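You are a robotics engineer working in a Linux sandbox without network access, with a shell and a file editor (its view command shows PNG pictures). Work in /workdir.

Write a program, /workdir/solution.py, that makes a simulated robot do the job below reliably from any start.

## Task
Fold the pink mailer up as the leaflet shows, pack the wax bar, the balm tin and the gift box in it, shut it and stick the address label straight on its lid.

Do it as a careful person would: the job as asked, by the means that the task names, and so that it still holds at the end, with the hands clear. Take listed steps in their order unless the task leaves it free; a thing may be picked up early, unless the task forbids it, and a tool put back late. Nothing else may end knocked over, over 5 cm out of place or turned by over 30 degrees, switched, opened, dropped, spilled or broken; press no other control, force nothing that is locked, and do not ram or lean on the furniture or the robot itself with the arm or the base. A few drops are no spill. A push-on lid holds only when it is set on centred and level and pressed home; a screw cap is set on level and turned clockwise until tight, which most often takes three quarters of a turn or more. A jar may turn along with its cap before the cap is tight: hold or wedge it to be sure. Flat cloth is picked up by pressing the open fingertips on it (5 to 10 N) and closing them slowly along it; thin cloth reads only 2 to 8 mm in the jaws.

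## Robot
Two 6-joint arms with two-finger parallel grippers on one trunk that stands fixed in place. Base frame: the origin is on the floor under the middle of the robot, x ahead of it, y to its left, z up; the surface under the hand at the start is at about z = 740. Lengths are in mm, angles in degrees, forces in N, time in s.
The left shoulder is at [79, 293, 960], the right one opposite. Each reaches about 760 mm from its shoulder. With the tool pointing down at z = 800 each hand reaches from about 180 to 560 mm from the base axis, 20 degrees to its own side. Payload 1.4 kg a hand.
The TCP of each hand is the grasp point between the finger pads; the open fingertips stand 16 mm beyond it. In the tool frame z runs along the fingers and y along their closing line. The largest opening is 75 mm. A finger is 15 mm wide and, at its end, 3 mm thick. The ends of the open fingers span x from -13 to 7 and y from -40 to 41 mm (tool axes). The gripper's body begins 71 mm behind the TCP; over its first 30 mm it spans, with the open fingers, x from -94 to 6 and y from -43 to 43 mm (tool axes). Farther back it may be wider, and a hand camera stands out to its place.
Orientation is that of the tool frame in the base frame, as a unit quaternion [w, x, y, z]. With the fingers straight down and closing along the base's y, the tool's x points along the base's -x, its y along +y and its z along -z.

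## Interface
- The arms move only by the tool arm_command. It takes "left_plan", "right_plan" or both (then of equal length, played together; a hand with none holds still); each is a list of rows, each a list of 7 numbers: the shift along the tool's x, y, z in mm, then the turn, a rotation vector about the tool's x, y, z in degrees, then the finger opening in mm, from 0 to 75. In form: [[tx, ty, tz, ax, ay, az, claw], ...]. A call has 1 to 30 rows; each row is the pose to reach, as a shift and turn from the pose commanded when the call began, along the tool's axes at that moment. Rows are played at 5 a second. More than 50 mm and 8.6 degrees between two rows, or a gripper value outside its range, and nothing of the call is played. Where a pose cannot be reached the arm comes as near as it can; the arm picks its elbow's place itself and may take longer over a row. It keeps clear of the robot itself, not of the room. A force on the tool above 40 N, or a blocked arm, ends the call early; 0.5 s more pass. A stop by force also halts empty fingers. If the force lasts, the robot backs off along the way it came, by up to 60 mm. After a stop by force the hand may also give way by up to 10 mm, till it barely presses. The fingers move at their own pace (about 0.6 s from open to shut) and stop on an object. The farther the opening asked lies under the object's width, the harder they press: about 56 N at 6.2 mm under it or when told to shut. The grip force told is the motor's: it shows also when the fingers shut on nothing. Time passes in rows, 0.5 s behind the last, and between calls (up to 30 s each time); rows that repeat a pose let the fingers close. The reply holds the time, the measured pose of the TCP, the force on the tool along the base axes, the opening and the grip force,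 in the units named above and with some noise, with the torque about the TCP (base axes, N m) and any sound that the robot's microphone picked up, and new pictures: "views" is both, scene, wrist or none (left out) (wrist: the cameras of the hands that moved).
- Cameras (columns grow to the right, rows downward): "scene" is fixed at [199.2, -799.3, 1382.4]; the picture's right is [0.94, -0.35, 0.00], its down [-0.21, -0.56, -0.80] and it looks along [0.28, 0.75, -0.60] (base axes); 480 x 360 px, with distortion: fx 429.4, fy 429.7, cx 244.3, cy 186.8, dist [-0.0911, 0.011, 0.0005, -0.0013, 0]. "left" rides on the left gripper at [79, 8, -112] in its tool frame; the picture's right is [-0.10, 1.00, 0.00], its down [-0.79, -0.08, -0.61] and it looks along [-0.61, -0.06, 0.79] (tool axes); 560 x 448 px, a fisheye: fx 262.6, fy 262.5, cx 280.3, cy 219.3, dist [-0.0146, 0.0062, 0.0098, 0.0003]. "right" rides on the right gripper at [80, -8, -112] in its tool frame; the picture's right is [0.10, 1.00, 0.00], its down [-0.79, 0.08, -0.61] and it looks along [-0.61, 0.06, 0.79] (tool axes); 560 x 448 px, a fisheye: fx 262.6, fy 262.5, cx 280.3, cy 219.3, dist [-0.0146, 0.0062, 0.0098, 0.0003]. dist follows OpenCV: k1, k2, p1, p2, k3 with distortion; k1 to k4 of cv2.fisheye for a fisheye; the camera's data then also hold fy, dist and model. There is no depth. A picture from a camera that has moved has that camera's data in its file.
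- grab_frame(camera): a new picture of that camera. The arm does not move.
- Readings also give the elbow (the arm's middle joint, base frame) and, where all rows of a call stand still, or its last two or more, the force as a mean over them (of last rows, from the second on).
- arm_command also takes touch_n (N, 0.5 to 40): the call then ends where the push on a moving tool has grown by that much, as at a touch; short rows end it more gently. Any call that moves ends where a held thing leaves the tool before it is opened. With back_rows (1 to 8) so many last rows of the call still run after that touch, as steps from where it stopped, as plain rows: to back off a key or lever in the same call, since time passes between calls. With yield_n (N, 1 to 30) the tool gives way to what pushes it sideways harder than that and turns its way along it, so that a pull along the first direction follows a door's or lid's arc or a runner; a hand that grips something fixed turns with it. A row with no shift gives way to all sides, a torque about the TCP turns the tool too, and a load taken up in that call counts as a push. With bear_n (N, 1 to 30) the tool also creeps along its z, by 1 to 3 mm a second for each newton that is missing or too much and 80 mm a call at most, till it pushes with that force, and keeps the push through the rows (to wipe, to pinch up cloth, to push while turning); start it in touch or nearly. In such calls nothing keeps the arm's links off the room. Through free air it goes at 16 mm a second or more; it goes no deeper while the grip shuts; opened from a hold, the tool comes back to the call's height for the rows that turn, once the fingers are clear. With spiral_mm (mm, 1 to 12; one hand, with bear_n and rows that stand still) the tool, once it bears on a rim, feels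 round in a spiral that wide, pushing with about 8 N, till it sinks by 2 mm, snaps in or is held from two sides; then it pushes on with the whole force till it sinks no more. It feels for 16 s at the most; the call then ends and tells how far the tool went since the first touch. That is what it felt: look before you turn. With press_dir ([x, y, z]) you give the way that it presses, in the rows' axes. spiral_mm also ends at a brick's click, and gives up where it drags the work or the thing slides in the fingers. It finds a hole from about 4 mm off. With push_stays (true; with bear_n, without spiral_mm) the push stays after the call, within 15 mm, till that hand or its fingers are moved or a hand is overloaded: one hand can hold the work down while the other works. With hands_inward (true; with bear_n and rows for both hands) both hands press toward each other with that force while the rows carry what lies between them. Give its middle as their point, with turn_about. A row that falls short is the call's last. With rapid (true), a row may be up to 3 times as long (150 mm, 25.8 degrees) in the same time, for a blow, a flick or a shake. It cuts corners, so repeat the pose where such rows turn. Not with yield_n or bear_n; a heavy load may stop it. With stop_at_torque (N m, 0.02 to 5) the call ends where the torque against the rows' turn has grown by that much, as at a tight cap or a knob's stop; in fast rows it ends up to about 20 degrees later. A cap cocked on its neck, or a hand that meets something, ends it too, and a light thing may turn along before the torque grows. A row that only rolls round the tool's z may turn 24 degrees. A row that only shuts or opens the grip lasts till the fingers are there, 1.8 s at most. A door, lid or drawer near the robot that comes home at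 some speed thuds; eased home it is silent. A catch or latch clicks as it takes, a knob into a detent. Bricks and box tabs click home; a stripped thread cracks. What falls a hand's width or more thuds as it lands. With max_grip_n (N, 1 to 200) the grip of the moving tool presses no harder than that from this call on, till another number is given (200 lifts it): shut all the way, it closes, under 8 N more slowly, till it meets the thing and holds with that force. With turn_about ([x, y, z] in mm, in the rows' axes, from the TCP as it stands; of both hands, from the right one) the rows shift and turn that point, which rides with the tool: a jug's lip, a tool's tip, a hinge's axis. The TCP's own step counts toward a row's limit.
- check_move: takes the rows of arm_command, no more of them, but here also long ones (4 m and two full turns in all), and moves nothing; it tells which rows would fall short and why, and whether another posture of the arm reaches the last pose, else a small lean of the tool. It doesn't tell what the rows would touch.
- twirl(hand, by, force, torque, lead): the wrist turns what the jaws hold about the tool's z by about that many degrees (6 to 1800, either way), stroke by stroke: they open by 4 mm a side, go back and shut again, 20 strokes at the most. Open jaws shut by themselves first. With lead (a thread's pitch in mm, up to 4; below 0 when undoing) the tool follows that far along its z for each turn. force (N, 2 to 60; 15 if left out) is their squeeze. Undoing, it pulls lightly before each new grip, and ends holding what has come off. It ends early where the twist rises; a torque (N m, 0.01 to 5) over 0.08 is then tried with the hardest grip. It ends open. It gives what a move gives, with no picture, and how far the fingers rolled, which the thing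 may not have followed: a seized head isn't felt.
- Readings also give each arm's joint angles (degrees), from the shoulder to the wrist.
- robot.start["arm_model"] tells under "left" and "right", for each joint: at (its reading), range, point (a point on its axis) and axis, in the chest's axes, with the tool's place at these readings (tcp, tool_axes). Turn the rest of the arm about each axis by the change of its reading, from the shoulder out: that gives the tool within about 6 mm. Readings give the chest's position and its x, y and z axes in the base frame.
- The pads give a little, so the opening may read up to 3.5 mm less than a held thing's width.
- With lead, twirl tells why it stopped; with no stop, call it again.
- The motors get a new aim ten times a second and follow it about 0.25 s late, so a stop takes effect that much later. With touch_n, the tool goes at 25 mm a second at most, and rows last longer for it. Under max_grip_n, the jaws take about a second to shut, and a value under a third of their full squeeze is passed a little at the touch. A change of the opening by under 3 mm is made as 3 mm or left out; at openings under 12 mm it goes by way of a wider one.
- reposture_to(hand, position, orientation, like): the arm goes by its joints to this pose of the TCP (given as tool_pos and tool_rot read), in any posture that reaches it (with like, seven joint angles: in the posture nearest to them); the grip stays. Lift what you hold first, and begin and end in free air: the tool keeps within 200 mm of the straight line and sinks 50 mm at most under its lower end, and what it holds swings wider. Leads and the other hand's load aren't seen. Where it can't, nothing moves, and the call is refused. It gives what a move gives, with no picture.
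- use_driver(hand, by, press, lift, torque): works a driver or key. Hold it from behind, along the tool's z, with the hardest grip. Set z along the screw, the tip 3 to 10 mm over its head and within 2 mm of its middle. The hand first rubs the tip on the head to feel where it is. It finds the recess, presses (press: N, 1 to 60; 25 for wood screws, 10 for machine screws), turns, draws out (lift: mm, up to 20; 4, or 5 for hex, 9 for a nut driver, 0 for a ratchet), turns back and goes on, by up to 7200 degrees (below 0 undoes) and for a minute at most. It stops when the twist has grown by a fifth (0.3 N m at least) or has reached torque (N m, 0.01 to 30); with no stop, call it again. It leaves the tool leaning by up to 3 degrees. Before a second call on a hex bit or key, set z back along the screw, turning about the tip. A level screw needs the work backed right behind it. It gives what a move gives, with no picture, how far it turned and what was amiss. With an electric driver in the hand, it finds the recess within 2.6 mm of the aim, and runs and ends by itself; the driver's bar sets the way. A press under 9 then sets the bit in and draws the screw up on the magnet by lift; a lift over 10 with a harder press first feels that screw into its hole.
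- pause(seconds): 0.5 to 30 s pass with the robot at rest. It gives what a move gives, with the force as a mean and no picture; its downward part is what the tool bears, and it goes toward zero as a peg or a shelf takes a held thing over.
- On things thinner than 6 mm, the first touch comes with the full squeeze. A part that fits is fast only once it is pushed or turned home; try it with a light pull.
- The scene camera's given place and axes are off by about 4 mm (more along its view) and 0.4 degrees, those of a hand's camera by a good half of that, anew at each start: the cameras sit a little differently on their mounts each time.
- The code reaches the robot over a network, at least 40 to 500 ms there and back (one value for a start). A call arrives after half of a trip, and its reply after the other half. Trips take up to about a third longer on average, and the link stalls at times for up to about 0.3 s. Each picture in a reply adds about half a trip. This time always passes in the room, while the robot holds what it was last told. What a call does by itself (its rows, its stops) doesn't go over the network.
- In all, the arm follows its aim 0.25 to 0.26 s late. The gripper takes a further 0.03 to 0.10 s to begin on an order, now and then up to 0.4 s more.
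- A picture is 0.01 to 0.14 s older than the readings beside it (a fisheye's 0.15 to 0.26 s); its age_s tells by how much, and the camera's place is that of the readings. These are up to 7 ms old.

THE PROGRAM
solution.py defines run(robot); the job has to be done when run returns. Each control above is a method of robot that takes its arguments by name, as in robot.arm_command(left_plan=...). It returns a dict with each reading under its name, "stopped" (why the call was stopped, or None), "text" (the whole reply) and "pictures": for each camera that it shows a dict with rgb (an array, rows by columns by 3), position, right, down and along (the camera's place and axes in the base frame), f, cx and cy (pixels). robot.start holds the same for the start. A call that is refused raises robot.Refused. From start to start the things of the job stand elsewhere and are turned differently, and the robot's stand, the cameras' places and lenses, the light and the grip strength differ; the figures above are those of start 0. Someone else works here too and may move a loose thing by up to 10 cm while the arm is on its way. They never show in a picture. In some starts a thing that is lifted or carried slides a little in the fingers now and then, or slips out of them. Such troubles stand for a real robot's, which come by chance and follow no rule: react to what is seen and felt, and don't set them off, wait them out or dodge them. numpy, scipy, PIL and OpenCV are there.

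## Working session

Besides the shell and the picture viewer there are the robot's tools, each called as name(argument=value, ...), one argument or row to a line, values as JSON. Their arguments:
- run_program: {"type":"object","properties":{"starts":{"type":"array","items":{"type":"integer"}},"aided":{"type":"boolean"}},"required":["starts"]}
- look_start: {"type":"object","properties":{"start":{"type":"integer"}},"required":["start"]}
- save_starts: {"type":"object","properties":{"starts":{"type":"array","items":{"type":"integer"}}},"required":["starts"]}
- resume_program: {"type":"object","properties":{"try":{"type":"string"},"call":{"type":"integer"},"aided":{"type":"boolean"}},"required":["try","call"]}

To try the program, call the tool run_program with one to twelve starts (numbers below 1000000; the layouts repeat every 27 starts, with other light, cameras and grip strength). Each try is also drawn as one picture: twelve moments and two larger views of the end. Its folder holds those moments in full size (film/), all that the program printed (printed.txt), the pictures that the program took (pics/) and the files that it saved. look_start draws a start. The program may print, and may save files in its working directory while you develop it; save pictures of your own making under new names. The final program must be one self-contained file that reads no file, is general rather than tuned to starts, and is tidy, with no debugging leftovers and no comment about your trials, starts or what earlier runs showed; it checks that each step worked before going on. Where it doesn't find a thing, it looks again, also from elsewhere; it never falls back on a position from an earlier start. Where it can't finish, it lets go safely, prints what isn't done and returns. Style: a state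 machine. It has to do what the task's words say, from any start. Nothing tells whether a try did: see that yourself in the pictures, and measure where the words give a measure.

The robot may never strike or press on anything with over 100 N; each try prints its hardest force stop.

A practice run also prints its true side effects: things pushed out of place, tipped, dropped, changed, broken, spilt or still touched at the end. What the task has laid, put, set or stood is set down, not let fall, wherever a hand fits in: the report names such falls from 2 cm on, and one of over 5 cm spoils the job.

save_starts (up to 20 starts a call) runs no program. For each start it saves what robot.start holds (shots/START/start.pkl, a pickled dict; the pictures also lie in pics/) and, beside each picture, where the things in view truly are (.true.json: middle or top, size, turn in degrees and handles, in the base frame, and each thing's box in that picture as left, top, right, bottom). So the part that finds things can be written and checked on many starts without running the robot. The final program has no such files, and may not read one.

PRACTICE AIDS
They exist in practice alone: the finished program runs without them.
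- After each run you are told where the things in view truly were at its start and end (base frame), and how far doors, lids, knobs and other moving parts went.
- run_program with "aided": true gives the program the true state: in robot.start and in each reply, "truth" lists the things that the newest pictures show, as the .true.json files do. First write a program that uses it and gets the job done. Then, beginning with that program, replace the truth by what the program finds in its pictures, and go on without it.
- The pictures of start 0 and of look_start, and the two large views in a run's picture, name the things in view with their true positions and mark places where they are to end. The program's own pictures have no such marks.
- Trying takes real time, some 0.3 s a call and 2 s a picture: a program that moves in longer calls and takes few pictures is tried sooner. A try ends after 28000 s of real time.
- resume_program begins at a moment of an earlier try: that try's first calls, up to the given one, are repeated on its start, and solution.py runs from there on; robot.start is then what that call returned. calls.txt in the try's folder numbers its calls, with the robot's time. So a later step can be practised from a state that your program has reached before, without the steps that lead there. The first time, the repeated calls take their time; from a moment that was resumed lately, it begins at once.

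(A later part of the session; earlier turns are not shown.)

```bash
cd /workdir && cat src/60_fold.py && cat exp/e11.py
```

```text
# ---------------------------------------------------------------- folding

TOE = np.array([-6.0, 0.0, 15.2])       # the fingertip's corner on its slanted side
CREASE_TORQUE = 1.2                     # N mm for each mm of a crease that is being folded


def springs_back_to(angle):
    return 0.56 * max(angle - 12.5, 0)


class Folder(Base):

    def hand(self, *where, **how):
        """A hand's pose, given in the mailer's frame."""
        return self.box @ hand_pose(*where, **how)

    def along(self, *direction):
        return self.box[:3, :3] @ direction

    def on_panel(self, name, angle, radius, across, **others):
        """A point on a panel's outer face at some fold, the way out from the crease, and the way it folds."""
        _, point, axis, _ = PANELS[name]
        at = panel_poses(self.box, {**self.angles, **others, name: angle})[name]
        out = np.cross(Z, axis)
        return apply(at, point + across * np.abs(axis) + radius * out - CARD / 2 * Z), at[:3, :3] @ out, at[:3, 2]

    def pushing(self, name, angle, radius, across, attitude, opening=None, edgewise=0.0, effort=1.0, **others):
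        """The stop at which a hand holds a panel at an angle, against its crease."""
        point, out, onward = self.on_panel(name, angle, radius, across, **others)
        _, _, axis, outline = PANELS[name]
        force = effort * CREASE_TORQUE * np.ptp(outline @ axis) * min(angle / 12.5, 1) / radius
        return Stop(pose(point, self.box[:3, :3]) @ attitude, opening, force * onward - edgewise * out,
                    {**others, name: angle})

    def pin(self, arm, x, y, yaw, pitch, force=22.0):
        """Hold the mailer down with the open fingertips."""
        tool = self.hand((x, arm.side * y, CARD + 7 * sin(pitch)), -arm.side * yaw, pitch)
        self.reach(arm, shift(z=80) @ tool, 56)
        self.move(arm, tool)
        self.press(arm, -force * Z)

    def unpin(self, *arms, rise=90.0):
        self.together({arm: [Stop(arm.tool), shift(z=8) @ arm.tool] for arm in arms}, stride=3)
        self.together({arm: [shift(z=rise) @ arm.goal] for arm in arms})

    def drag(self, target):
        """Slide the flat blank with the fingertips of both hands."""
        holds = {arm: hand_pose((30, arm.side * 80, CARD + 2), -arm.side * 45, 25) for arm in self.arms}
        self.swing({arm: shift(z=50) @ self.box @ hold for arm, hold in holds.items()}, dict.fromkeys(holds, 0))
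        self.together({arm: [self.box @ hold] for arm, hold in holds.items()})
        ways = {}
        for arm, hold in holds.items():
            push = 2.5 * unit((target @ hold - self.box @ hold)[:3, 3]) - 5 * Z
            ways[arm] = [Stop(arm.goal, push=-5 * Z)] * 2 + [Stop(arm.goal, push=push), Stop(target @ hold, push=push)]
        self.together(ways, stride=8, twist=2)
        left, right = [apply(arm.tool, TIP) for arm in self.arms]
        self.box = on_table(*(left + right)[:2] / 2, atan2(*(left - right)[1::-1]) - 90) @ shift(-30)
        self.unpin(*self.arms)

    def scoop(self, arm, name, across, yaw, length, force):
        """Raise a flat flap's edge on one corner of a fingertip, and slip the other corner in under it.

        Gives the function for further stops of this finger under the flap.
        """
        side = np.sign(np.cross(Z, PANELS[name][2]) @ turn(Z, yaw)[:3, 1])

        def stop(angle, radius, twist, pitch, lean, edgewise=0.0, opening=60, effort=1.0, down=0.0):
            attitude = hand_pose((0, 0, 0), yaw + side * twist, pitch, -side * lean, TOE + side * opening / 2 * Y)
            result = self.pushing(name, angle, radius, across, attitude, opening, edgewise, effort)
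            result.push -= down * Z
            return result

        beside = stop(0, length + 8, -8, 0, 6)
        self.reach(arm, shift(z=40) @ beside.tool, beside.opening)
        self.move(arm, beside, stride=15)
        self.move(arm, stop(0, length + 8, -8, 0, 6, down=2), stop(0, length - 1, -8, 0, 6, 2, down=2),
                  *[stop(0, length - 1, -8, 0, 6, force, down=2)] * 2, stride=3)
        self.note('edge')
        lift = atan2(7.5, length)
        self.move(arm, stop(0.7 * lift, length, -8, 25, 6, force), stop(lift, length, -8, 35, 35, force),
                  stop(lift, length, 8, 35, 35, force), stride=4, twist=4)
        self.note('under')
        return stop

    def raise_front(self, arm):
        stop = self.scoop(arm, "front", arm.side * 45, -arm.side * 90, WALL, 6)
        self.move(arm, stop(20, 65, 8, 38, 38, 6), stop(35, 62, 4, 40, 38, 4), stop(50, 58, 0, 42, 35, 2),
                  stop(70, 52, 0, 45, 25, 0, 30), *[stop(angle, 50, 0, 45, 10, 0, 20) for angle in (90, 110, 125, 140)],
                  stride=6)
        self.note('over')
        self.insist(arm, self.on_panel("front", 140, 0, 0)[2], 9)
        self.call("pause", seconds=4)
        self.note('insisted')
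        self.move(arm, *[stop(angle, 50, 0, 45, 10, 0, 20, 0) for angle in (120, 95, 72)], stride=10)
        self.angles["front"] = springs_back_to(140)
        self.move(arm, shift(z=45) @ arm.goal)
        self.note('front up')

    def right_front(self, arm):
        """Push the front wall upright again."""
        attitude = hand_pose((0, 0, 0), -arm.side * 90, 25, arm.side * 32, TIP + arm.side * 2.5 * Y)
        stops = [self.pushing("front", angle, 48, arm.side * 50, attitude, 0, 0, effort)
                 for angle, effort in ((60, 0), (72, 0), (90, 0.4))]
        self.reach(arm, shift(z=35) @ stops[0].tool, 0)
        self.move(arm, *stops, stride=8)
        self.note('pushed')
        self.move(arm, stops[1], stops[0], shift(z=35) @ stops[0].tool, stride=6)
        self.note('front')

    def sweep(self, arm, name, across, length, peak, seconds=0.5):
        """Fold in an ear or a wing that stands free in the air, with the inner face of a finger."""
        parent = inverse(self.box) @ panel_poses(self.box, self.angles)[PANELS[name][0]]
        tilt = atan2(parent[2, 0], parent[0, 0])

        def stop(pitch, wedge, angle, radius, opening, effort=1.0):
            corner = (6 * np.sign(pitch - tilt), arm.side * opening / 2, 15.2)
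            attitude = pose(axes=parent[:3, :3]) @ hand_pose((0, 0, 0), 0, pitch - tilt, -arm.side * wedge, corner)
            result = self.pushing(name, angle, radius, across, attitude, opening, 0, effort)
            result.angles = {name: max(angle, 0)}
            return result

        def way(pitch, wedge):
            return [stop(pitch, wedge, -10, length + 6, 24, 0), stop(pitch, wedge, -10, length - 6, 24, 0),
                    stop(pitch, wedge, 10, length - 9, 24), stop(pitch, wedge, 35, length - 13, 24),
                    *[stop(pitch, np.interp(angle, (35, 95), (wedge, 5)), angle, length - 15, 24)
                      for angle in steps(35, peak, 20)]]

        pitch, wedge = self.roomiest(arm, way, (20, 10, 30, 0, 40), (50, 40))
        stops = way(pitch, wedge)
        self.reach(arm, pose(self.along(0, arm.side * 15, 10)) @ stops[0].tool, 24)
        self.move(arm, *stops, stride=8)
        self.note('swept')
        self.insist(arm, self.on_panel(name, peak, 0, 0)[2], 5)
        self.call("pause", seconds=seconds)
        self.note('insisted')
        rest = springs_back_to(peak)
        self.move(arm, *[stop(pitch, 10, angle, length - 15, 40, 0) for angle in steps(peak, rest - 12, 20)], stride=12)
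        self.angles[name] = rest
        self.move(arm, Stop(arm.goal @ shift(z=-50), angles={name: rest}))
        self.note(name)

    def fold_flat_ear(self, arm):
        name = arm.name + " back ear"
        stop = self.scoop(arm, name, 82, 0, 51.7, 4.5)
        self.move(arm, stop(22, 51.5, 8, 35, 38, 4), stop(38, 49, 4, 35, 38, 3), stop(55, 44, 0, 35, 32, 1),
                  stop(75, 38, 0, 25, 20, 0, 30), *[stop(angle, 36, 0, 20, 10, 0, 20) for angle in (95, 115, 135)],
                  stride=6)
        self.note('over')
        self.insist(arm, self.on_panel(name, 135, 0, 0)[2], 5)
        self.note('insisted')
        self.move(arm, *[stop(angle, 36, 0, 20, 10, 0, 30, 0) for angle in (115, 90, 62)], stride=10)
        self.angles[name] = springs_back_to(130)
        self.note(name)

    def on_ear(self, arm, lead, wall, opening=None, down=0.0, box=None):
        """The stop of a hand that holds its back ear by the faces; the wall's angle exceeds its pitch by lead."""
        upright = hand_pose((28, arm.side * EAR_AT, 33), 0, 90 - lead)
        return Stop((self.box if box is None else box) @ turn(-Y, wall - 90, PANELS["back"][1]) @ upright,
                    opening, -down * Z, {"back": wall, arm.name + " back ear": 90})

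    def take_ear(self, arm):
        def way(lead):
            grasp = self.on_ear(arm, lead, self.angles.get("back", 0), 36)
            return [Stop(grasp.tool @ shift(z=-40), 36, angles=grasp.angles), grasp]

        arm.lead, = self.roomiest(arm, way, range(40, -31, -5))
        self.reach(arm, way(arm.lead)[0].tool, 36)
        self.move(arm, way(arm.lead)[1])
        self.grip(arm, 0, max_grip_n=45)
        self.note('gripped')

    def heave(self, arm, angle):
        """Turn the back wall by the ear that a hand holds."""
        self.move(arm, *[self.on_ear(arm, arm.lead, wall, None, 7) for wall in steps(self.angles.get("back", 0), angle, 5)],
                  twist=4)
        self.angles["back"] = angle
        self.note('heaved')

    def carry(self, target):
        """Move the mailer by both back ears."""
        def stop(arm, box, rise, down=0):
            return self.on_ear(arm, arm.lead, self.angles["back"], None, down, shift(z=rise) @ box)

        self.together({arm: [stop(arm, self.box, 5), stop(arm, target, 5), stop(arm, target, 0, 6)] for arm in self.arms},
                      stride=10, twist=2)
        self.box = target
        self.note('carried')

    def clamp_ears(self, arm):
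        """Take the ends of both ears of a side, and draw them down to the floor: both walls stand upright."""
        def stop(y, z, down=0):
            return Stop(self.hand((2, arm.side * y, z), 0, 29), None, -down * Z,
                        {f"{arm.name} {wall} ear": 90 for wall in ("front", "back")})

        self.reach(arm, stop(93, 22).tool @ shift(z=-65), 34)
        self.move(arm, stop(93, 22), stride=12)
        self.move(arm, Stop(stop(EAR_AT, 22).tool, 14))
        self.grip(arm, 0, max_grip_n=10)
        self.note('light')
        self.move(arm, stop(EAR_AT, 20, 14), stop(EAR_AT, 12, 14), stride=2)
        self.note('down')
        self.grip(arm, 0, max_grip_n=45)
        self.move(arm, Stop(arm.tool, push=-10 * Z))
        self.angles.update(front=91, back=91)
        self.note('clamped')

    def let_go(self, arm, opening=36, rise=45):
        self.move(arm, Stop(arm.tool))
        self.grip(arm, opening)
        self.move(arm, arm.goal @ shift(z=-rise))

    def raise_side(self, arm):
        name = arm.name + " outer"
        stop = self.scoop(arm, name, 0, 0, SIDE_FLAP, 3.5)
        self.move(arm, stop(11, 133, 8, 35, 42, 3), stop(19, 127, 4, 30, 55, 1.5), stop(28, 115, 0, 25, 65, 0, 50),
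                  stop(40, 100, 0, 25, 65, 0, 50), stop(55, 96, 0, 25, 58, 0, 50), stride=8)
        self.note('half up')
        self.move(arm, *[stop(angle, 96, 0, 25, 50, 0, 60) for angle in (70, 85, 96)], stride=8)
        self.note('side up')
        self.move(arm, *[stop(angle, radius, 0, 25, 60, 0, 60, 0) for angle, radius in ((80, 100), (60, 100), (38, 105), (35, 160))])
        self.angles[name] = springs_back_to(90)
        self.note(name)

    def roll_side(self, arm):
        """Roll a side wall down over the ears with one finger while the other backs it, and pinch it home."""
        side = arm.name

        def stop(outer, roll, lean, opening, effort=1.0):
            attitude = hand_pose((0, 0, 0), 0, 25, -arm.side * lean, (5, -arm.side * opening / 2, 15.2))
            return self.pushing(side + " inner", roll / 2, 42, -15, attitude, opening, 0, effort,
                                **{side + " outer": outer, side + " top": roll / 2})

        outer, roll = self.angles[side + " outer"], self.angles.get(side + " top", 0) + self.angles.get(side + " inner", 0)
        first = stop(outer - 10, roll, 55, 10, 0)
        self.reach(arm, first.tool @ shift(z=-45), 10)
        self.move(arm, first, *[stop(angle, roll + 10, 50, 10) for angle in steps(outer, 90, 20)], stride=12)
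        self.note('upright')
        with suppress(Slipped):
            self.move(arm, *[stop(90, *row) for row in ((25, 45, 60), (45, 38, 70), (70, 32, 68), (95, 22, 58), (120, 10, 47), (140, 3, 37, 0.7),
                                                       (160, 0, 25, 0.4), (175, 0, 15, 0))], stride=6)
        self.note('rolled')
        self.grip(arm, 0, max_grip_n=30)
        self.angles.update({f'{side} {part}': 90 for part in ('outer', 'top', 'inner')})
        self.note('pinched')
class Job(Aided,Folder): pass
def experiment(j):
    L,R=j.arms
    if DRY:
        j.angles={k:90 for k in PANELS if k not in('lid','tuck','left wing','right wing','right outer','right top','right inner')}
        j.reposture(L,j.hand((-9,90,31),0,25)); L.opening=9; j.reposture(R,j.hand((4,-88,12),0,29)); R.opening=2
    A={'left'+k:90 for k in(' top',' inner',' outer',' front ear',' back ear')}
    def n(t):
        j.note(t)
        if not DRY: log('    grip',j.reply['left_grip_force'],L.width,j.robot.ang['left top'],j.robot.ang['left inner'],difference(L.goal,L.tool)[3:])
    j.grip(L,0,max_grip_n=200); n('hard'); t0=L.tool
    for lean in(8,16,24,30):
        j.move(L,Stop(turn(j.along(1,0,0),lean,apply(j.box,(0,95,66)))@t0,None,-10*Z,A),twist=3); n(lean)
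    j.grip(L,40); j.move(L,Stop(t0,angles=A)); n('open'); j.let_go(L,40,55); j.observe(L)
    def st(z,f): return Stop(j.hand((0,87,z),0,20,at=(7,0,15.2)),0,-f*Z,A)
    j.move(L,st(85,0),st(85,0),st(85,0),st(70,0),stride=5)
    for f in(5,10,15,22): j.move(L,st(68,f)); n(f)
    j.move(L,st(85,0),stride=3); n('up')
```

```bash
cd /workdir && cat src/10_geom.py src/15_view.py src/20_arm.py
```

```text
import itertools
from contextlib import suppress

import cv2
import numpy as np
from scipy.ndimage import map_coordinates
from scipy.spatial import ConvexHull
from scipy.spatial.transform import Rotation

# ---------------------------------------------------------------- geometry
# Lengths are in mm and angles in degrees; a pose is a 4 x 4 matrix.

X, Y, Z = np.eye(3)
TABLE_Z = 740.0


def unit(v):
    v = np.asarray(v, float)
    return v / (np.linalg.norm(v, axis=-1, keepdims=True) + 1e-12)


def sin(a):
    return np.sin(np.radians(a))


def cos(a):
    return np.cos(np.radians(a))


def atan2(y, x):
    return np.degrees(np.arctan2(y, x))


def wrap(a, period=360.0):
    return (a + period / 2) % period - period / 2


def rotation(vector):
    return Rotation.from_rotvec(np.radians(vector)).as_matrix()


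def rotation_vector(matrix):
    return np.degrees(Rotation.from_matrix(matrix[..., :3, :3]).as_rotvec())


def pose(position=(0, 0, 0), axes=np.eye(3)):
    result = np.eye(4)
    result[:3, :3] = axes
    result[:3, 3] = position
    return result


def shift(x=0.0, y=0.0, z=0.0):
    return pose((x, y, z))


def turn(axis, angle, about=(0, 0, 0)):
    """The turn by an angle about an axis through a point."""
    x, y, z = axis
    k = np.array([[0, -z, y], [z, 0, -x], [-y, x, 0]])
    axes = np.eye(3) + sin(angle) * k + (1 - cos(angle)) * k @ k
    return pose(about - axes @ about, axes)


def inverse(p):
    return np.linalg.inv(p)


def apply(p, points):
    return np.asarray(points, float) @ p[:3, :3].T + p[:3, 3]


def nudge(six):
    """The pose of a shift and a rotation vector."""
    return pose(six[:3], rotation(six[3:]))


def difference(a, b):
    """Shift and rotation vector that lead from pose a to pose b, in a's axes."""
    d = inverse(a) @ b
    return np.concatenate([d[..., :3, 3], rotation_vector(d)], -1)


def heading(p):
    return atan2(p[1, 0], p[0, 0])


def on_table(x, y, yaw, z=TABLE_Z):
    return shift(x, y, z) @ turn(Z, yaw)


def steps(first, last, size):
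    """Evenly spaced values after first, up to and with last."""
    count = max(1, int(np.ceil(abs(last - first) / size)))
    return np.linspace(first, last, count + 1)[1:]


# ---------------------------------------------------------------- pictures

class View:
    """A picture with the lens and the pose of its camera."""

    def __init__(self, picture):
        self.rgb = np.asarray(picture["rgb"], np.float32)
        u, _, v = np.linalg.svd(np.array([picture["right"], picture["down"], picture["along"]], float).T)
        self.pose = pose(picture["position"], u @ v)
        self.focal = np.array([picture["f"], picture.get("fy", picture["f"])])
        self.centre = np.array([picture["cx"], picture["cy"]])
        self.k = np.r_[np.asarray(picture.get("dist", []), float), np.zeros(5)]
        self.fisheye = picture.get("model") == "fisheye"
        red, green, blue = np.moveaxis(self.rgb, -1, 0)
        self.light = (red + green + blue) / 3
        self.pink = (red + blue - 2 * green) / (3 * self.light + 30)

    def lens(self, points):
        """Pixels of points given in the camera's frame."""
        k = self.k
        if self.fisheye:
            radius = np.hypot(points[..., 0], points[..., 1]) + 1e-9
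            angle = np.arctan2(radius, points[..., 2])
            s = np.minimum(angle, 1.6)**2
            gain = angle * (1 + s * (k[0] + s * (k[1] + s * (k[2] + s * k[3])))) / radius
            return points[..., :2] * gain[..., None] * self.focal + self.centre
        x, y = np.moveaxis(points[..., :2] / np.maximum(points[..., 2:], 1e-3), -1, 0)
        s = np.minimum(x * x + y * y, 2)
        gain = 1 + s * (k[0] + s * (k[1] + s * k[4]))
        return np.stack([x * gain + 2 * k[2] * x * y + k[3] * (s + 2 * x * x),
                         y * gain + 2 * k[3] * x * y + k[2] * (s + 2 * y * y)], -1) * self.focal + self.centre

    def project(self, points):
        return self.lens((np.asarray(points, float) - self.pose[:3, 3]) @ self.pose[:3, :3])

    def rays(self, pixels):
        """Directions in the base frame that pixels look along."""
        guess = (np.asarray(pixels, float) - self.centre) / self.focal
        for _ in range(8):
            if self.fisheye:
                angle = np.linalg.norm(guess, axis=-1, keepdims=True) + 1e-9
                ray = np.concatenate([guess * np.sin(angle) / angle, np.cos(angle)], -1)
            else:
                ray = np.concatenate([guess, np.ones_like(guess[..., :1])], -1)
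            guess = guess + (pixels - self.lens(ray)) / self.focal
        return unit(ray) @ self.pose[:3, :3].T

    def on_plane(self, pixels, z):
        rays = self.rays(pixels)
        return self.pose[:3, 3] + rays * (z - self.pose[2, 3]) / np.minimum(rays[..., 2:], -1e-3)


def sample(image, pixels, outside=np.nan):
    return map_coordinates(image, [pixels[..., 1], pixels[..., 0]], order=1, cval=outside)


def edge_normals(view, points, along, outward):
    """Pixels of points on edges, and the edges' outward normals in the picture."""
    pixels = view.project(points)
    normals = unit(view.project(points + 0.5 * along) - pixels)[:, ::-1] * [1, -1]
    sign = np.sign(((view.project(points + 0.5 * outward) - pixels) * normals).sum(1))
    return pixels, normals * sign[:, None]


def across(pixels, normals, reach):
    """Pixels at half-pixel steps along the normals."""
    return pixels[:, None] + normals[:, None] * np.arange(-reach - 3, reach + 3.1, 0.5)[:, None]


def fall(profiles):
    """How much the values fall at each place of the profiles."""
    weights = [-0.08, -0.17, -0.27, -0.29, -0.19, 0, 0.19, 0.29, 0.27, 0.17, 0.08]
    count = profiles.shape[1] - 10
    return -np.nan_to_num(sum(w * profiles[:, i:i + count] for i, w in enumerate(weights)))


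def strongest(scores):
    """Offset (pixels) and height of the highest peak in each row."""
    before, here, after = scores[:, :-2], scores[:, 1:-1], scores[:, 2:]
    peaks = np.where((here >= before) & (here > after), here, 0)
    at = np.arange(len(scores)), peaks.argmax(1)
    fine = 0.5 * (after[at] - before[at]) / np.maximum(2 * here[at] - before[at] - after[at], 1e-9)
    return (at[1] + np.clip(fine, -1, 1) - (here.shape[1] - 1) / 2) / 2, peaks[at]


def settle(residuals, start, mean, spread, scale, rounds=3):
    """Robust least squares with a prior; gives the values and their information."""
    x = np.array(start, float)
    prior = 1 / np.asarray(spread, float)**2
    for _ in range(rounds):
        e = residuals(x)
        slopes = np.stack([(residuals(x + d) - e) / 0.01 for d in np.eye(len(x)) * 0.01], 1)
        weighted = slopes.T / (1 + (e / scale)**2)
        information = weighted @ slopes + np.diag(prior)
        x -= np.linalg.solve(information, weighted @ e + prior * (x - mean))
    return x, information


# ---------------------------------------------------------------- one arm

TIP = np.array([0.0, 0.0, 15.2])        # end of the shut fingers, tool frame
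DOWN = pose(axes=np.diag([-1.0, 1.0, -1.0]))


def hand_pose(point, yaw=0.0, pitch=0.0, lean=0.0, at=TIP):
    """Tool pose that puts the tool point `at` on `point`.

    At zero angles the fingers point down and the camera looks along +x.
    pitch swings the fingers ahead, lean swings them to the left.
    """
    return (pose(point) @ turn(Z, yaw) @ turn(X, lean) @ turn(Y, -pitch)
            @ DOWN @ pose(-np.asarray(at, float)))


class Arm:
    """Kinematics of an arm, and how its true pose differs from the read one."""

    JOINTS = [0, 1, 3, 4, 5, 6]
    STIFFNESS = np.radians([80, 80, 80, 10, 10, 10])         # N m for each degree
    PLAY = np.array([0.19, 0.08, 0.02, 0.1, 0.19, 0.2])      # lag behind the motor
    FLEX = np.array([0.06, 0.06, 0.06, 0.1, 0.1, 0.1])       # bend of a link for each degree of its motor
    # Errors: joint zeros, flex per N m, base shift and tilt, camera mount.
    ERROR_MEAN = np.r_[0, 0, 0, 1, 0, 0, 0.045, 0.04, 0.6, 0.55, 6, 0, -4, 0, -0.5, np.zeros(6)]
    ERROR_SPREAD = np.r_[1, 1, 1, 3, 3, 3, 0.04, 0.04, 0.3, 0.3, 12, 12, 8, 0.6, 0.6,
                         2.5, 2.5, 2.5, 0.25, 0.25, 0.25]

    def __init__(self, name, start):
        self.name = name
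        self.side = 1 if name == "left" else -1
        model = start["arm_model"][name]
        at = np.array(model["at"])[self.JOINTS]
        points = np.array(model["point"])[self.JOINTS] + start["chest position"]
        axes = np.array(model["axis"])[self.JOINTS]
        self.limits = np.array(model["range"])[self.JOINTS]
        self.base = np.r_[points[0, :2], points[1, 2]]
        wrist = points[4] + axes[4] * (axes[4] @ (points[3] - points[4]))
        self.lengths = np.linalg.norm(np.diff([self.base, *points[1:4], wrist], axis=0), axis=1)
        forearm = points[3] - points[2]
        self.crook = at[1] + at[2] - atan2(np.hypot(*forearm[:2]), forearm[2])
        self.to_tcp = np.array(model["tool_axes"]) @ (np.add(model["tcp"], start["chest position"]) - wrist)
        self.errors = self.ERROR_MEAN.copy()
        self.aim = None                  # the pose that the motors were last told
        self.read(start)
        self.aim = self.reading
        self.wanted = self.q.copy()      # the motor angles that this aim is meant to give
        self.sense = np.zeros(6)         # the way that each joint was last driven
        self.push = np.zeros(3)          # the force that the fingertips are to exert
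        self.lags = []                   # lags seen at the ends of free moves
        self.drag, self.sag = np.ones(6), np.zeros(6)
        self.opening = min(self.width, 75.0)
        self.mount = inverse(self.reading) @ View(start["pictures"][name]).pose

    def read(self, reply):
        w, x, y, z = reply[self.name + "_tool_rot"]
        self.reading = pose(reply[self.name + "_tool_pos"], Rotation.from_quat([x, y, z, w]).as_matrix())
        self.q = self.angles(self.reading)
        self.width = reply[self.name + "_grip_width"]
        self.force = np.array(reply[self.name + "_ft_force"])
        self.strain = np.zeros(6) if self.aim is None else self.angles(self.aim) - self.q

    def chain(self, q):
        """Tool pose, and the places of shoulder, elbow and the two wrist joints."""
        q = np.asarray(q, float)[..., None]
        yaw = -self.side * q[..., 0, :]
        ahead, left = cos(yaw) * X + sin(yaw) * Y, cos(yaw) * Y - sin(yaw) * X
        upper, fore, hand = np.moveaxis(np.cumsum(q[..., 1:4, :], -2), -2, 0)
        links = [ahead] + [sin(a) * ahead + cos(a) * Z for a in (upper, fore - self.crook, hand)]
        places = self.base + np.cumsum([n * link for n, link in zip(self.lengths, links)], 0)
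        back = cos(hand) * ahead - sin(hand) * Z
        swing, roll = self.side * (q[..., 4, :] - 90), -self.side * q[..., 5, :]
        z = cos(swing) * links[3] + sin(swing) * left
        across = cos(swing) * left - sin(swing) * links[3]
        tool = np.zeros(q.shape[:-2] + (4, 4))
        tool[..., :3, :3] = np.stack([cos(roll) * back + sin(roll) * across,
                                      cos(roll) * across - sin(roll) * back, z], -1)
        tool[..., :3, 3] = places[3] + tool[..., :3, :3] @ self.to_tcp
        tool[..., 3, 3] = 1
        return tool, places

    def angles(self, tool):
        """Joint angles of a tool pose; out of reach the elbow comes out straight."""
        x, z = tool[..., :3, 0], tool[..., :3, 2]
        wrist = tool[..., :3, 3] - tool[..., :3, :3] @ self.to_tcp - self.base
        yaw = atan2(wrist[..., 1], wrist[..., 0])

        def split(v):
            return cos(yaw) * v[..., 0] + sin(yaw) * v[..., 1], cos(yaw) * v[..., 1] - sin(yaw) * v[..., 0], v[..., 2]

        z_ahead, z_left, z_up = split(z)
        x_ahead, x_left, x_up = split(x)
        hand = 180 - atan2(z_ahead, -z_up)
        swing = atan2(z_left, np.hypot(z_ahead, z_up))
        roll = atan2(cos(swing) * x_left - sin(swing) * (sin(hand) * x_ahead + cos(hand) * x_up),
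                     cos(hand) * x_ahead - sin(hand) * x_up)
        offset, upper, fore, last = self.lengths
        out = split(wrist)[0] - offset - last * sin(hand)
        up = wrist[..., 2] - last * cos(hand)
        bend = np.degrees(np.arccos(np.clip((out**2 + up**2 - upper**2 - fore**2) / (2 * upper * fore), -1, 1)))
        shoulder = atan2(out, up) - atan2(fore * sin(bend), upper + fore * cos(bend))
        elbow = bend + self.crook
        return np.stack([-self.side * yaw, shoulder, elbow, hand - shoulder - elbow,
                         90 + self.side * swing, -self.side * roll], -1)

    def load(self, q):
        """Rough torque of the arm's own weight on the four middle joints (N m)."""
        upper, fore, hand = np.moveaxis(np.cumsum(q[..., 1:4], -1), -1, 0)
        swing = q[..., 4] - 90
        wrist = sin(hand) * (0.96 + 0.43 * cos(swing))
        elbow = wrist + 4.85 * sin(fore - self.crook)
        return np.stack([elbow + 8.25 * sin(upper), elbow, wrist, 0.43 * cos(hand) * sin(swing)], -1)

    def friction(self, q):
        """How far (degrees) each joint usually lags behind its aim."""
        lag = np.zeros(q.shape) + [0.4, 0.1, 0.1, 0.55, 0.75, 0.6]
        lag[..., 1:5] += [0.135, 0.17, 0.3, 0.3] * np.abs(self.load(q))
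        return lag

    def learn_friction(self, moved):
        """After a gentle stop in free air: fit each joint's lag as sense * drag + sag."""
        self.lags.append((self.sense * moved, 1.0 * moved, self.strain / self.friction(self.q)))
        for joint, rows in enumerate(np.transpose(self.lags, (2, 0, 1))):
            rows = np.vstack([rows, (1, 0, 1), (0, 1.5, 0)])
            self.drag[joint], self.sag[joint] = np.linalg.lstsq(rows[:, :2], rows[:, 2], rcond=None)[0]

    def levers(self, q):
        """Torque on each joint (N m) for each newton on the fingertips."""
        tips = self.chain(q[..., None, :] + np.vstack([np.zeros(6), np.eye(6) * 0.01]))[0] @ np.r_[TIP, 1]
        return np.degrees(tips[..., 1:, :3] - tips[..., :1, :3]) / 10

    def compliance(self):
        """How far (mm) the fingertips give for each newton."""
        levers = self.levers(self.q)
        return np.radians(1000) * levers.T @ (levers * ((1 + self.FLEX) / self.STIFFNESS)[:, None])

    def true_pose(self, q, sense=0.0, errors=None):
        e = self.errors if errors is None else errors
        bent = q + e[:6] - self.PLAY * sense
        bent[..., 1:5] += e[6:10] * self.load(q)
        return pose(self.base) @ nudge(np.r_[e[10:15], 0]) @ pose(-self.base) @ self.chain(bent)[0]

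    def motor_angles(self, tool):
        """Motor angles that bring the tool truly to a pose."""
        target = tool
        for _ in range(3):
            q = self.angles(target)
            target = self.chain(q)[0] @ inverse(self.true_pose(q)) @ tool
        return self.angles(target)

    def margin(self, tool):
        """How far (degrees) the joints stay from their ends at these poses."""
        q = self.motor_angles(np.asarray(tool))
        ends = np.minimum(q - self.limits[:, 0], self.limits[:, 1] - q).min(-1)
        return np.minimum(ends, q[..., 2] - self.crook - 14)

    @property
    def slack(self):
        return np.clip(self.strain / self.friction(self.q), -1, 1)

    @property
    def tool(self):
        """Where the tool truly is."""
        loaded = self.strain - self.slack * self.friction(self.q)
        return self.true_pose(self.q - self.FLEX * loaded, self.slack)

    @property
    def goal(self):
        """Where the tool was last meant to be."""
        return self.true_pose(self.wanted)

    @property
    def true_mount(self):
        return pose(self.errors[15:18]) @ self.mount @ pose(axes=rotation(self.errors[18:]))

    def aims(self, q, pushes):
        """Motor aims for a run of wanted angles and forces; each joint is led by its friction."""
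        q, pushes = np.vstack([self.wanted, q]), np.vstack([self.push, pushes])
        loaded = q + np.einsum("nji,ni->nj", self.levers(q), pushes) * (1 + self.FLEX) / self.STIFFNESS
        senses = []
        for change in np.diff(loaded, axis=0):
            self.sense = np.clip(self.sense + change / 0.1, -1, 1)
            senses.append(self.sense)
        self.wanted, self.push = q[-1], pushes[-1]
        lead = self.friction(q[1:]) * (self.drag * senses + self.sag) + self.PLAY * senses
        return self.chain(loaded[1:] + lead)[0]
```

```bash
cd /workdir && cat src/35_room.py src/40_motion.py src/45_plan.py src/50_job.py
```

```text
# ---------------------------------------------------------------- keeping clear

class Solid:
    """A convex body: the planes of its faces, and points along its edges."""

    def __init__(self, corners, spacing=6.0):
        hull = ConvexHull(np.asarray(corners, float))
        self.corners = hull.points[hull.vertices]
        self.planes = np.unique(hull.equations.round(5), axis=0)
        on = np.abs(self.corners @ self.planes[:, :3].T + self.planes[:, 3]) < 0.02
        self.points = np.vstack([np.linspace(a, b, 2 + int(np.linalg.norm(b - a) / spacing))
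                                 for (a, on_a), (b, on_b) in itertools.combinations(zip(self.corners, on), 2)
                                 if np.sum(on_a & on_b) > 1])
        self.middle = (self.corners.min(0) + self.corners.max(0)) / 2
        self.radius = np.linalg.norm(self.corners - self.middle, axis=1).max()

    def depth(self, points):
        """About how far points lie outside; below zero they are inside."""
        return (points @ self.planes[:, :3].T + self.planes[:, 3]).max(-1)


def block(xs, ys, zs, spacing=8.0):
    return Solid(list(itertools.product(xs, ys, zs)), spacing)


def rod(a, b, radius):
    axis = unit(np.subtract(b, a))
    u = unit(np.cross(axis, Y if abs(axis[1]) < 0.9 else X))
    return Solid([np.add(end, radius * (cos(t) * u + sin(t) * np.cross(axis, u)))
                  for end in (a, b) for t in range(0, 360, 36)], 15.0)


def gap(first, second, enough=30.0):
    """Smallest distance between two sets of placed solids, and the names of the nearest two."""
    best, names = (enough, None, None), list(second)
    middles = np.reshape([apply(at, solid.middle) for solid, at in second.values()], (-1, 3))
    radii = [solid.radius for solid, _ in second.values()]
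    for name, (a, at_a) in first.items():
        back = inverse(at_a)
        for i in np.flatnonzero(a.depth(apply(back, middles)) - radii < best[0]):
            b, b_in_a = second[names[i]][0], back @ second[names[i]][1]
            distance = min(a.depth(apply(b_in_a, b.points)).min(), b.depth(apply(inverse(b_in_a), a.points)).min())
            if distance < best[0]:
                best = (distance, name, names[i])
    return best


def _finger(side, *sections):
    return Solid([(x, side * y, z) for z, far, thick in sections for x in (far, 7) for y in (0, thick)], 4.0)


FINGER_ENDS = {side: _finger(side, (15.5, -6, 2.6), (-13, -30, 7.6)) for side in SIDES}
FINGER_ROOTS = {side: _finger(side, (-13, -30, 7.6), (-41, -60, 19.5), (-53, -75, 24.6), (-68, -75, 24.6))
                for side in SIDES}
HAND_BODY = {
    "knuckles": block((-92, -70), (-43, 43), (-68, -52)),
    "plate": block((-94, 10), (-43, 43), (-85, -68)),
    "motor": rod((-44, 0, -85), (-44, 0, -195), 30),
    "camera": Solid([(x, y, z) for x, low, high, half in [(-20, -135, -115, 10), (70, -135, -100, 20), (97, -135, -108, 20)]
                     for y in (-half, half) for z in (low, high)], 8.0),
}
WRIST_LINK = rod((0, 0, -105), (0, 0, 0), 32)
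WRIST_MOTOR = rod((0, 0, 0), (0, 0, 88), 30)
FOREARM = rod((0, 0, -252), (0, 0, 0), 30)
PLATFORM = {"platform": (block((-100, 158), (-420, 420), (795, 852), 20.0), pose())}
TABLE = {"table": (block((-500, 1500), (-1500, 1500), (0, TABLE_Z), 5000.0), pose())}
BOARDS = {name: Solid(np.vstack([panel[3] - CARD / 2 * Z, panel[3] + CARD / 2 * Z])) for name, panel in PANELS.items()}


def pointing(at, direction):
    across = unit(np.cross(direction, (0.01, 0.02, 1)))
    return pose(at, np.transpose([across, np.cross(unit(direction), across), unit(direction)]))


def arm_solids(arm, tool, opening):
    solids = {name: (solid, tool) for name, solid in HAND_BODY.items()}
    solids["camera"] = HAND_BODY["camera"], tool @ shift(y=8 * arm.side)
    for side in SIDES:
        finger = tool @ shift(y=side * opening / 2)
        solids[f"tip {side}"], solids[f"finger {side}"] = (FINGER_ENDS[side], finger), (FINGER_ROOTS[side], finger)
    _, elbow, bend, wrist = arm.chain(arm.angles(tool))[1]
    solids["wrist"] = WRIST_LINK, pointing(wrist, wrist - bend)
    solids["wrist motor"] = WRIST_MOTOR, pointing(wrist, np.cross(wrist - bend, np.cross(Z, wrist - arm.base)))
    solids["forearm"] = FOREARM, pointing(bend, bend - elbow)
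    return solids


def mailer_solids(frame, angles):
    return {name: (BOARDS[name], at) for name, at in panel_poses(frame, angles).items()}


# ---------------------------------------------------------------- moving

class Trouble(Exception):
    """A step did not go as it should."""


class Slipped(Trouble):
    """What the fingers pressed on has left them."""


class Stop:
    """A place on a hand's way: its pose, its opening and the force that its fingertips exert."""

    def __init__(self, tool, opening=None, push=(0, 0, 0), angles=None):
        self.tool, self.opening, self.push, self.angles = tool, opening, push, angles or {}


def between(first, last, part):
    """The pose part of the way along the fingertips' straight line."""
    return first @ pose(TIP) @ nudge(difference(first @ pose(TIP), last @ pose(TIP)) * part) @ pose(-TIP)


def eased(run):
    """The rows after the first of a run (rows by arms by values), slowed down toward its end."""
    sizes = np.abs(np.diff(run[..., :6], axis=0) / [1, 1, 1, 2, 2, 2]).max((1, 2)) + 1e-3
    left, rows = np.r_[np.cumsum(sizes[::-1])[::-1], 0], np.arange(len(run))
    marks = [float(rows[-1])]
    while marks[-1] > 1e-6:
        way = np.interp(marks[-1], rows, left)
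        marks.append(max(marks[-1] - 1, np.interp(-(way + 0.15 + np.sqrt(1.2 * way)), -left, rows)))
    return np.apply_along_axis(lambda values: np.interp(marks[-2::-1], rows, values), 0, run)


class Hands:
    """Moves both arms to true poses and takes pictures."""

    def __init__(self, robot):
        self.robot = robot
        self.left, self.right = self.arms = [Arm(name, robot.start) for name in ("left", "right")]
        self.reply = robot.start

    def call(self, control, **arguments):
        self.reply = getattr(self.robot, control)(**arguments)
        for arm in self.arms:
            arm.read(self.reply)
        return self.reply

    def look(self, arm):
        view = View(self.robot.grab_frame(camera=arm.name)["pictures"][arm.name])
        view.arm, view.q, view.slack, view.opening = arm, arm.q, arm.slack, arm.width
        view.told_mount = inverse(arm.reading) @ view.pose
        view.pose = arm.tool @ arm.true_mount
        return view

    def reposture(self, arm, tool):
        """Go to a pose by the joints; after this the arm's aim is known exactly."""
        q = arm.motor_angles(tool)
        arm.aim = arm.chain(q)[0]
        arm.wanted, arm.sense, arm.push = q, np.zeros(6), np.zeros(3)
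        x, y, z, w = Rotation.from_matrix(arm.aim[:3, :3]).as_quat().tolist()
        self.call("reposture_to", hand=arm.name, position=arm.aim[:3, 3].tolist(),
                  orientation=[w, x, y, z], like=np.insert(q, 2, 0).tolist())

    def drive(self, plans, openings=None, pushes=None, **options):
        """Play runs of motor angles, openings and forces, five a second."""
        openings = {arm: np.atleast_1d(run) for arm, run in (openings or {}).items()}
        pushes = {arm: np.atleast_2d(run) for arm, run in (pushes or {}).items()}
        count = max(len(run) for runs in (plans, openings, pushes) for run in runs.values())

        def padded(run):
            return np.asarray(run, float)[np.minimum(np.arange(count), len(run) - 1)]

        tracks = {}
        for arm in {**plans, **openings, **pushes}:
            q = np.clip(padded(plans.get(arm, [arm.wanted])), arm.limits[:, 0] + 3, arm.limits[:, 1] - 3)
            tracks[arm] = ([arm.aim, *arm.aims(q, padded(pushes.get(arm, [arm.push])))],
                           padded(openings.get(arm, [arm.opening])))
        rows = []
        for i in range(count):
            sixes = {arm: difference(aims[i], aims[i + 1]) for arm, (aims, _) in tracks.items()}
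            size = max(max(np.linalg.norm(s[:3]) / 48, np.linalg.norm(s[3:]) / 8, 1e-6) for s in sixes.values())
            rows += [{arm: (aims[i] @ nudge(sixes[arm] * part), widths[i]) for arm, (aims, widths) in tracks.items()}
                     for part in steps(0, 1, 1 / size)]
        while rows:
            turns = [max(np.linalg.norm(difference(arm.aim, row[arm][0])[3:]) for arm in row) for row in rows[:30]]
            count = np.sum(np.maximum.accumulate(turns) < 160)
            part, rows = rows[:count], rows[count:]
            arguments = {arm.name + "_plan": [[*difference(arm.aim, row[arm][0]).tolist(), float(row[arm][1])]
                                              for row in part] for arm in tracks}
            for arm in tracks:
                arm.aim, arm.opening = part[-1][arm]
            reply = self.call("arm_command", **arguments, **options)
            if reply["stopped"] or "short by" in reply["text"]:
                for arm in tracks:
                    self.reposture(arm, arm.tool)
                why = reply["stopped"] or "out of reach"
                raise (Slipped if "left the tool" in why else Trouble)(f"the arm was stopped: {why}")

    def play(self, runs, **options):
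        """Play rows of motor angles, opening and force for each arm, with a gentle end."""
        rows = eased(np.stack([[np.r_[arm.wanted, arm.opening, arm.push], *run] for arm, run in runs.items()], 1))
        self.drive(*[{arm: rows[:, i, part] for i, arm in enumerate(runs)} for part in (slice(6), 6, slice(7, 10))],
                   **options)

    def together(self, ways, stride=20.0, twist=5.0, **options):
        """Take hands along straight lines through their stops, in step with each other."""
        runs = {arm: [] for arm in ways}
        last = {arm: (arm.goal, np.r_[arm.opening, arm.push]) for arm in ways}
        for stops in zip(*ways.values()):
            stops = [stop if isinstance(stop, Stop) else Stop(stop) for stop in stops]
            sixes = [difference(last[arm][0] @ pose(TIP), stop.tool @ pose(TIP)) for arm, stop in zip(ways, stops)]
            size = max(max(np.linalg.norm(six[:3]) / stride, np.linalg.norm(six[3:]) / twist, 1) for six in sixes)
            for arm, stop in zip(ways, stops):
                tool, rest = last[arm]
                last[arm] = stop.tool, np.r_[rest[0] if stop.opening is None else stop.opening, stop.push]
                parts = steps(0, 1, 1 / size)
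                angles = arm.motor_angles(np.array([between(tool, stop.tool, part) for part in parts]))
                runs[arm] += list(np.c_[angles, rest + np.outer(parts, last[arm][1] - rest)])
        self.play(runs, **options)

    def move(self, arm, *stops, **options):
        self.together({arm: stops}, **options)

    def swing(self, targets, openings=None):
        """Take hands to poses through free air, by the joints."""
        changes = {arm: arm.motor_angles(tool) - arm.wanted for arm, tool in targets.items()}
        size = np.abs(np.array([*changes.values()]) / [4, 4, 5, 6, 6, 7]).max() + 1e-6
        self.play({arm: [np.r_[arm.wanted + change * part, (openings or {}).get(arm, arm.opening), 0, 0, 0]
                         for part in steps(0, 1, 1 / size)] for arm, change in changes.items()})
        for arm, change in changes.items():
            arm.learn_friction(np.abs(change) > 4)

    def press(self, arm, force):
        """Build up a force on what the fingertips touch."""
        self.drive({}, pushes={arm: np.linspace(arm.push, force, 4)[1:]})

    def insist(self, arm, direction, most, tolerance=2.0):
        """Push harder along a direction until the fingertips have got there; gives what is still missing."""
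        for attempt in range(4):
            missing = (apply(arm.goal, TIP) - apply(arm.tool, TIP)) @ direction
            more = min(missing / (direction @ arm.compliance() @ direction), most - arm.push @ direction)
            if missing < tolerance or more < 0.2 or attempt == 3:
                return missing
            self.press(arm, arm.push + more * direction)

    def grip(self, arm, opening, **options):
        self.drive({}, {arm: [opening] * 2}, **options)


class Careful(Hands):
    """Chooses among ways by how clear they keep of the room, the mailer and the other arm."""

    AMPLE = 12.0

    def __init__(self, robot):
        super().__init__(robot)
        self.box = None         # the mailer's frame
        self.angles = {}        # its folds
        self.things = {}        # placed solids of what else is on the table

    def other(self, arm):
        return self.left if arm is self.right else self.right

    def leeway(self, arm, stops, beat=-np.inf):
        """The least room (mm) at any of the stops; the search ends once it is down to `beat`."""
        other, least = self.other(arm), self.AMPLE
        for margin in arm.margin([stop.tool for stop in stops]):
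            least = min(least, 3 * (margin - 3))
        partner = arm_solids(other, other.goal, other.opening)
        opening, angles = arm.opening, dict(self.angles)
        for stop in stops:
            if least <= beat:
                break
            opening = opening if stop.opening is None else stop.opening
            angles.update(stop.angles)
            solids, boards = arm_solids(arm, stop.tool, opening), mailer_solids(self.box, angles)
            fingers = {name: solids.pop(name) for name in list(solids) if name.startswith(("tip", "finger"))}
            standing = {name: board for name, board in boards.items()
                        if name not in stop.angles and apply(board[1], board[0].middle)[2] > TABLE_Z + 5}
            least = gap({**solids, **fingers}, {**partner, **PLATFORM}, least + 8)[0] - 8
            least = gap(solids, {**boards, **TABLE, **self.things}, least)[0]
            least = gap(fingers, {**standing, **self.things}, least - 6)[0] + 6
        return least

    def roomiest(self, arm, way, *choices):
        """The choices, preferred ones first, for which way(*choice) leaves the most room."""
        best, most = None, -np.inf
        for choice in itertools.product(*choices):
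            room = self.leeway(arm, way(*choice), most + 1)
            if room > most + 1:
                best, most = choice, room
        if most < -5:
            raise Trouble(f"there is no room for the {arm.name} hand")
        return best

    def reach(self, arm, tool, opening=None):
        """Bring a free hand to a pose, by a detour where the direct way is tight."""
        opening = arm.opening if opening is None else opening

        def corners(rise, back, out):
            aside = shift(-back, arm.side * out, rise)
            return [self.reachable(arm, aside @ end) for end in (arm.goal, tool) if rise or back or out] + [tool]

        def way(*detour):
            qs = [arm.wanted, *arm.motor_angles(np.array(corners(*detour)))]
            return [Stop(arm.true_pose(a + (b - a) * part), opening) for a, b in zip(qs, qs[1:])
                    for part in steps(0, 1, 1 / (np.abs((b - a) / [4, 5, 6, 8, 10, 15]).max() + 1e-6))]

        for corner in corners(*self.roomiest(arm, way, (0, 60, 130), (0, 60), (0, 80))):
            self.swing({arm: corner}, {arm: opening})

    def reachable(self, arm, tool, about=TIP, margin=8.0):
        """The pose, with the fingers swung away from the shoulder as far as the reach asks."""
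        point = apply(tool, about)
        axis = unit(np.cross(point - arm.base, Z))
        options = np.array([turn(axis, angle, point) @ tool for angle in range(0, 60, 2)])
        return options[np.argmax(np.minimum(arm.margin(options), margin))]


# ---------------------------------------------------------------- the job

class Base(Careful):

    def rest_pose(self, arm):
        return hand_pose((330, arm.side * 400, 930), arm.side * 10, 10)

    def find_mailer(self):
        views = [View(self.robot.start["pictures"]["scene"])]
        for arm in sorted(self.arms, key=lambda arm: arm.side * arm.reading[1, 3]):
            self.reposture(arm, hand_pose((310, arm.side * 170, 950), -arm.side * 35, 5))
        views += [self.look(arm) for arm in self.arms]
        self.box, share = find_blank(views)
        log('blank', self.box[:3, 3], heading(self.box), share)

    def calibrate(self):
        sights, mounts = [], {}
        for arm, other in (self.arms, self.arms[::-1]):
            views = []
            for i, (x, y, z, yaw, pitch, lean) in enumerate([
                    (-40, 130, 130, -30, 0, 0), (-80, 20, 110, 15, 20, -20), (-30, -20, 70, -45, 5, 10),
                    (60, 30, 120, -110, 25, 20), (130, 90, 80, -130, 0, 25), (40, 60, 60, -60, 35, -5),
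                    (-100, 60, 70, -20, -10, -10), (10, 150, 70, -85, 15, 0)]):
                s = arm.side
                tool = hand_pose(self.box[:3, 3] + (x, s * y, z), s * yaw, pitch, s * lean)
                tool = self.reachable(arm, tool)
                self.swing({arm: tool, other: self.rest_pose(other)}, {arm: 0 if i % 3 == 2 else 75})
                view = self.look(arm)
                views.append(view)
                fit = camera_over_blank(view, self.box)
                if fit:
                    sights.append((view, *fit))
            arm.mount = arm.mount @ nudge(np.mean([difference(arm.mount, view.told_mount) for view in views], 0))
            mounts[arm] = mount_from_fingers(arm, views)
            self.move(arm, shift(z=70) @ arm.goal)
        self.box, misfit = calibrate_arms(self.arms, sights, mounts, self.box)
        log('calibrated', len(sights), misfit, self.box[:3, 3], heading(self.box))
        for arm in self.arms:
            log(arm.errors, mounts[arm])
```

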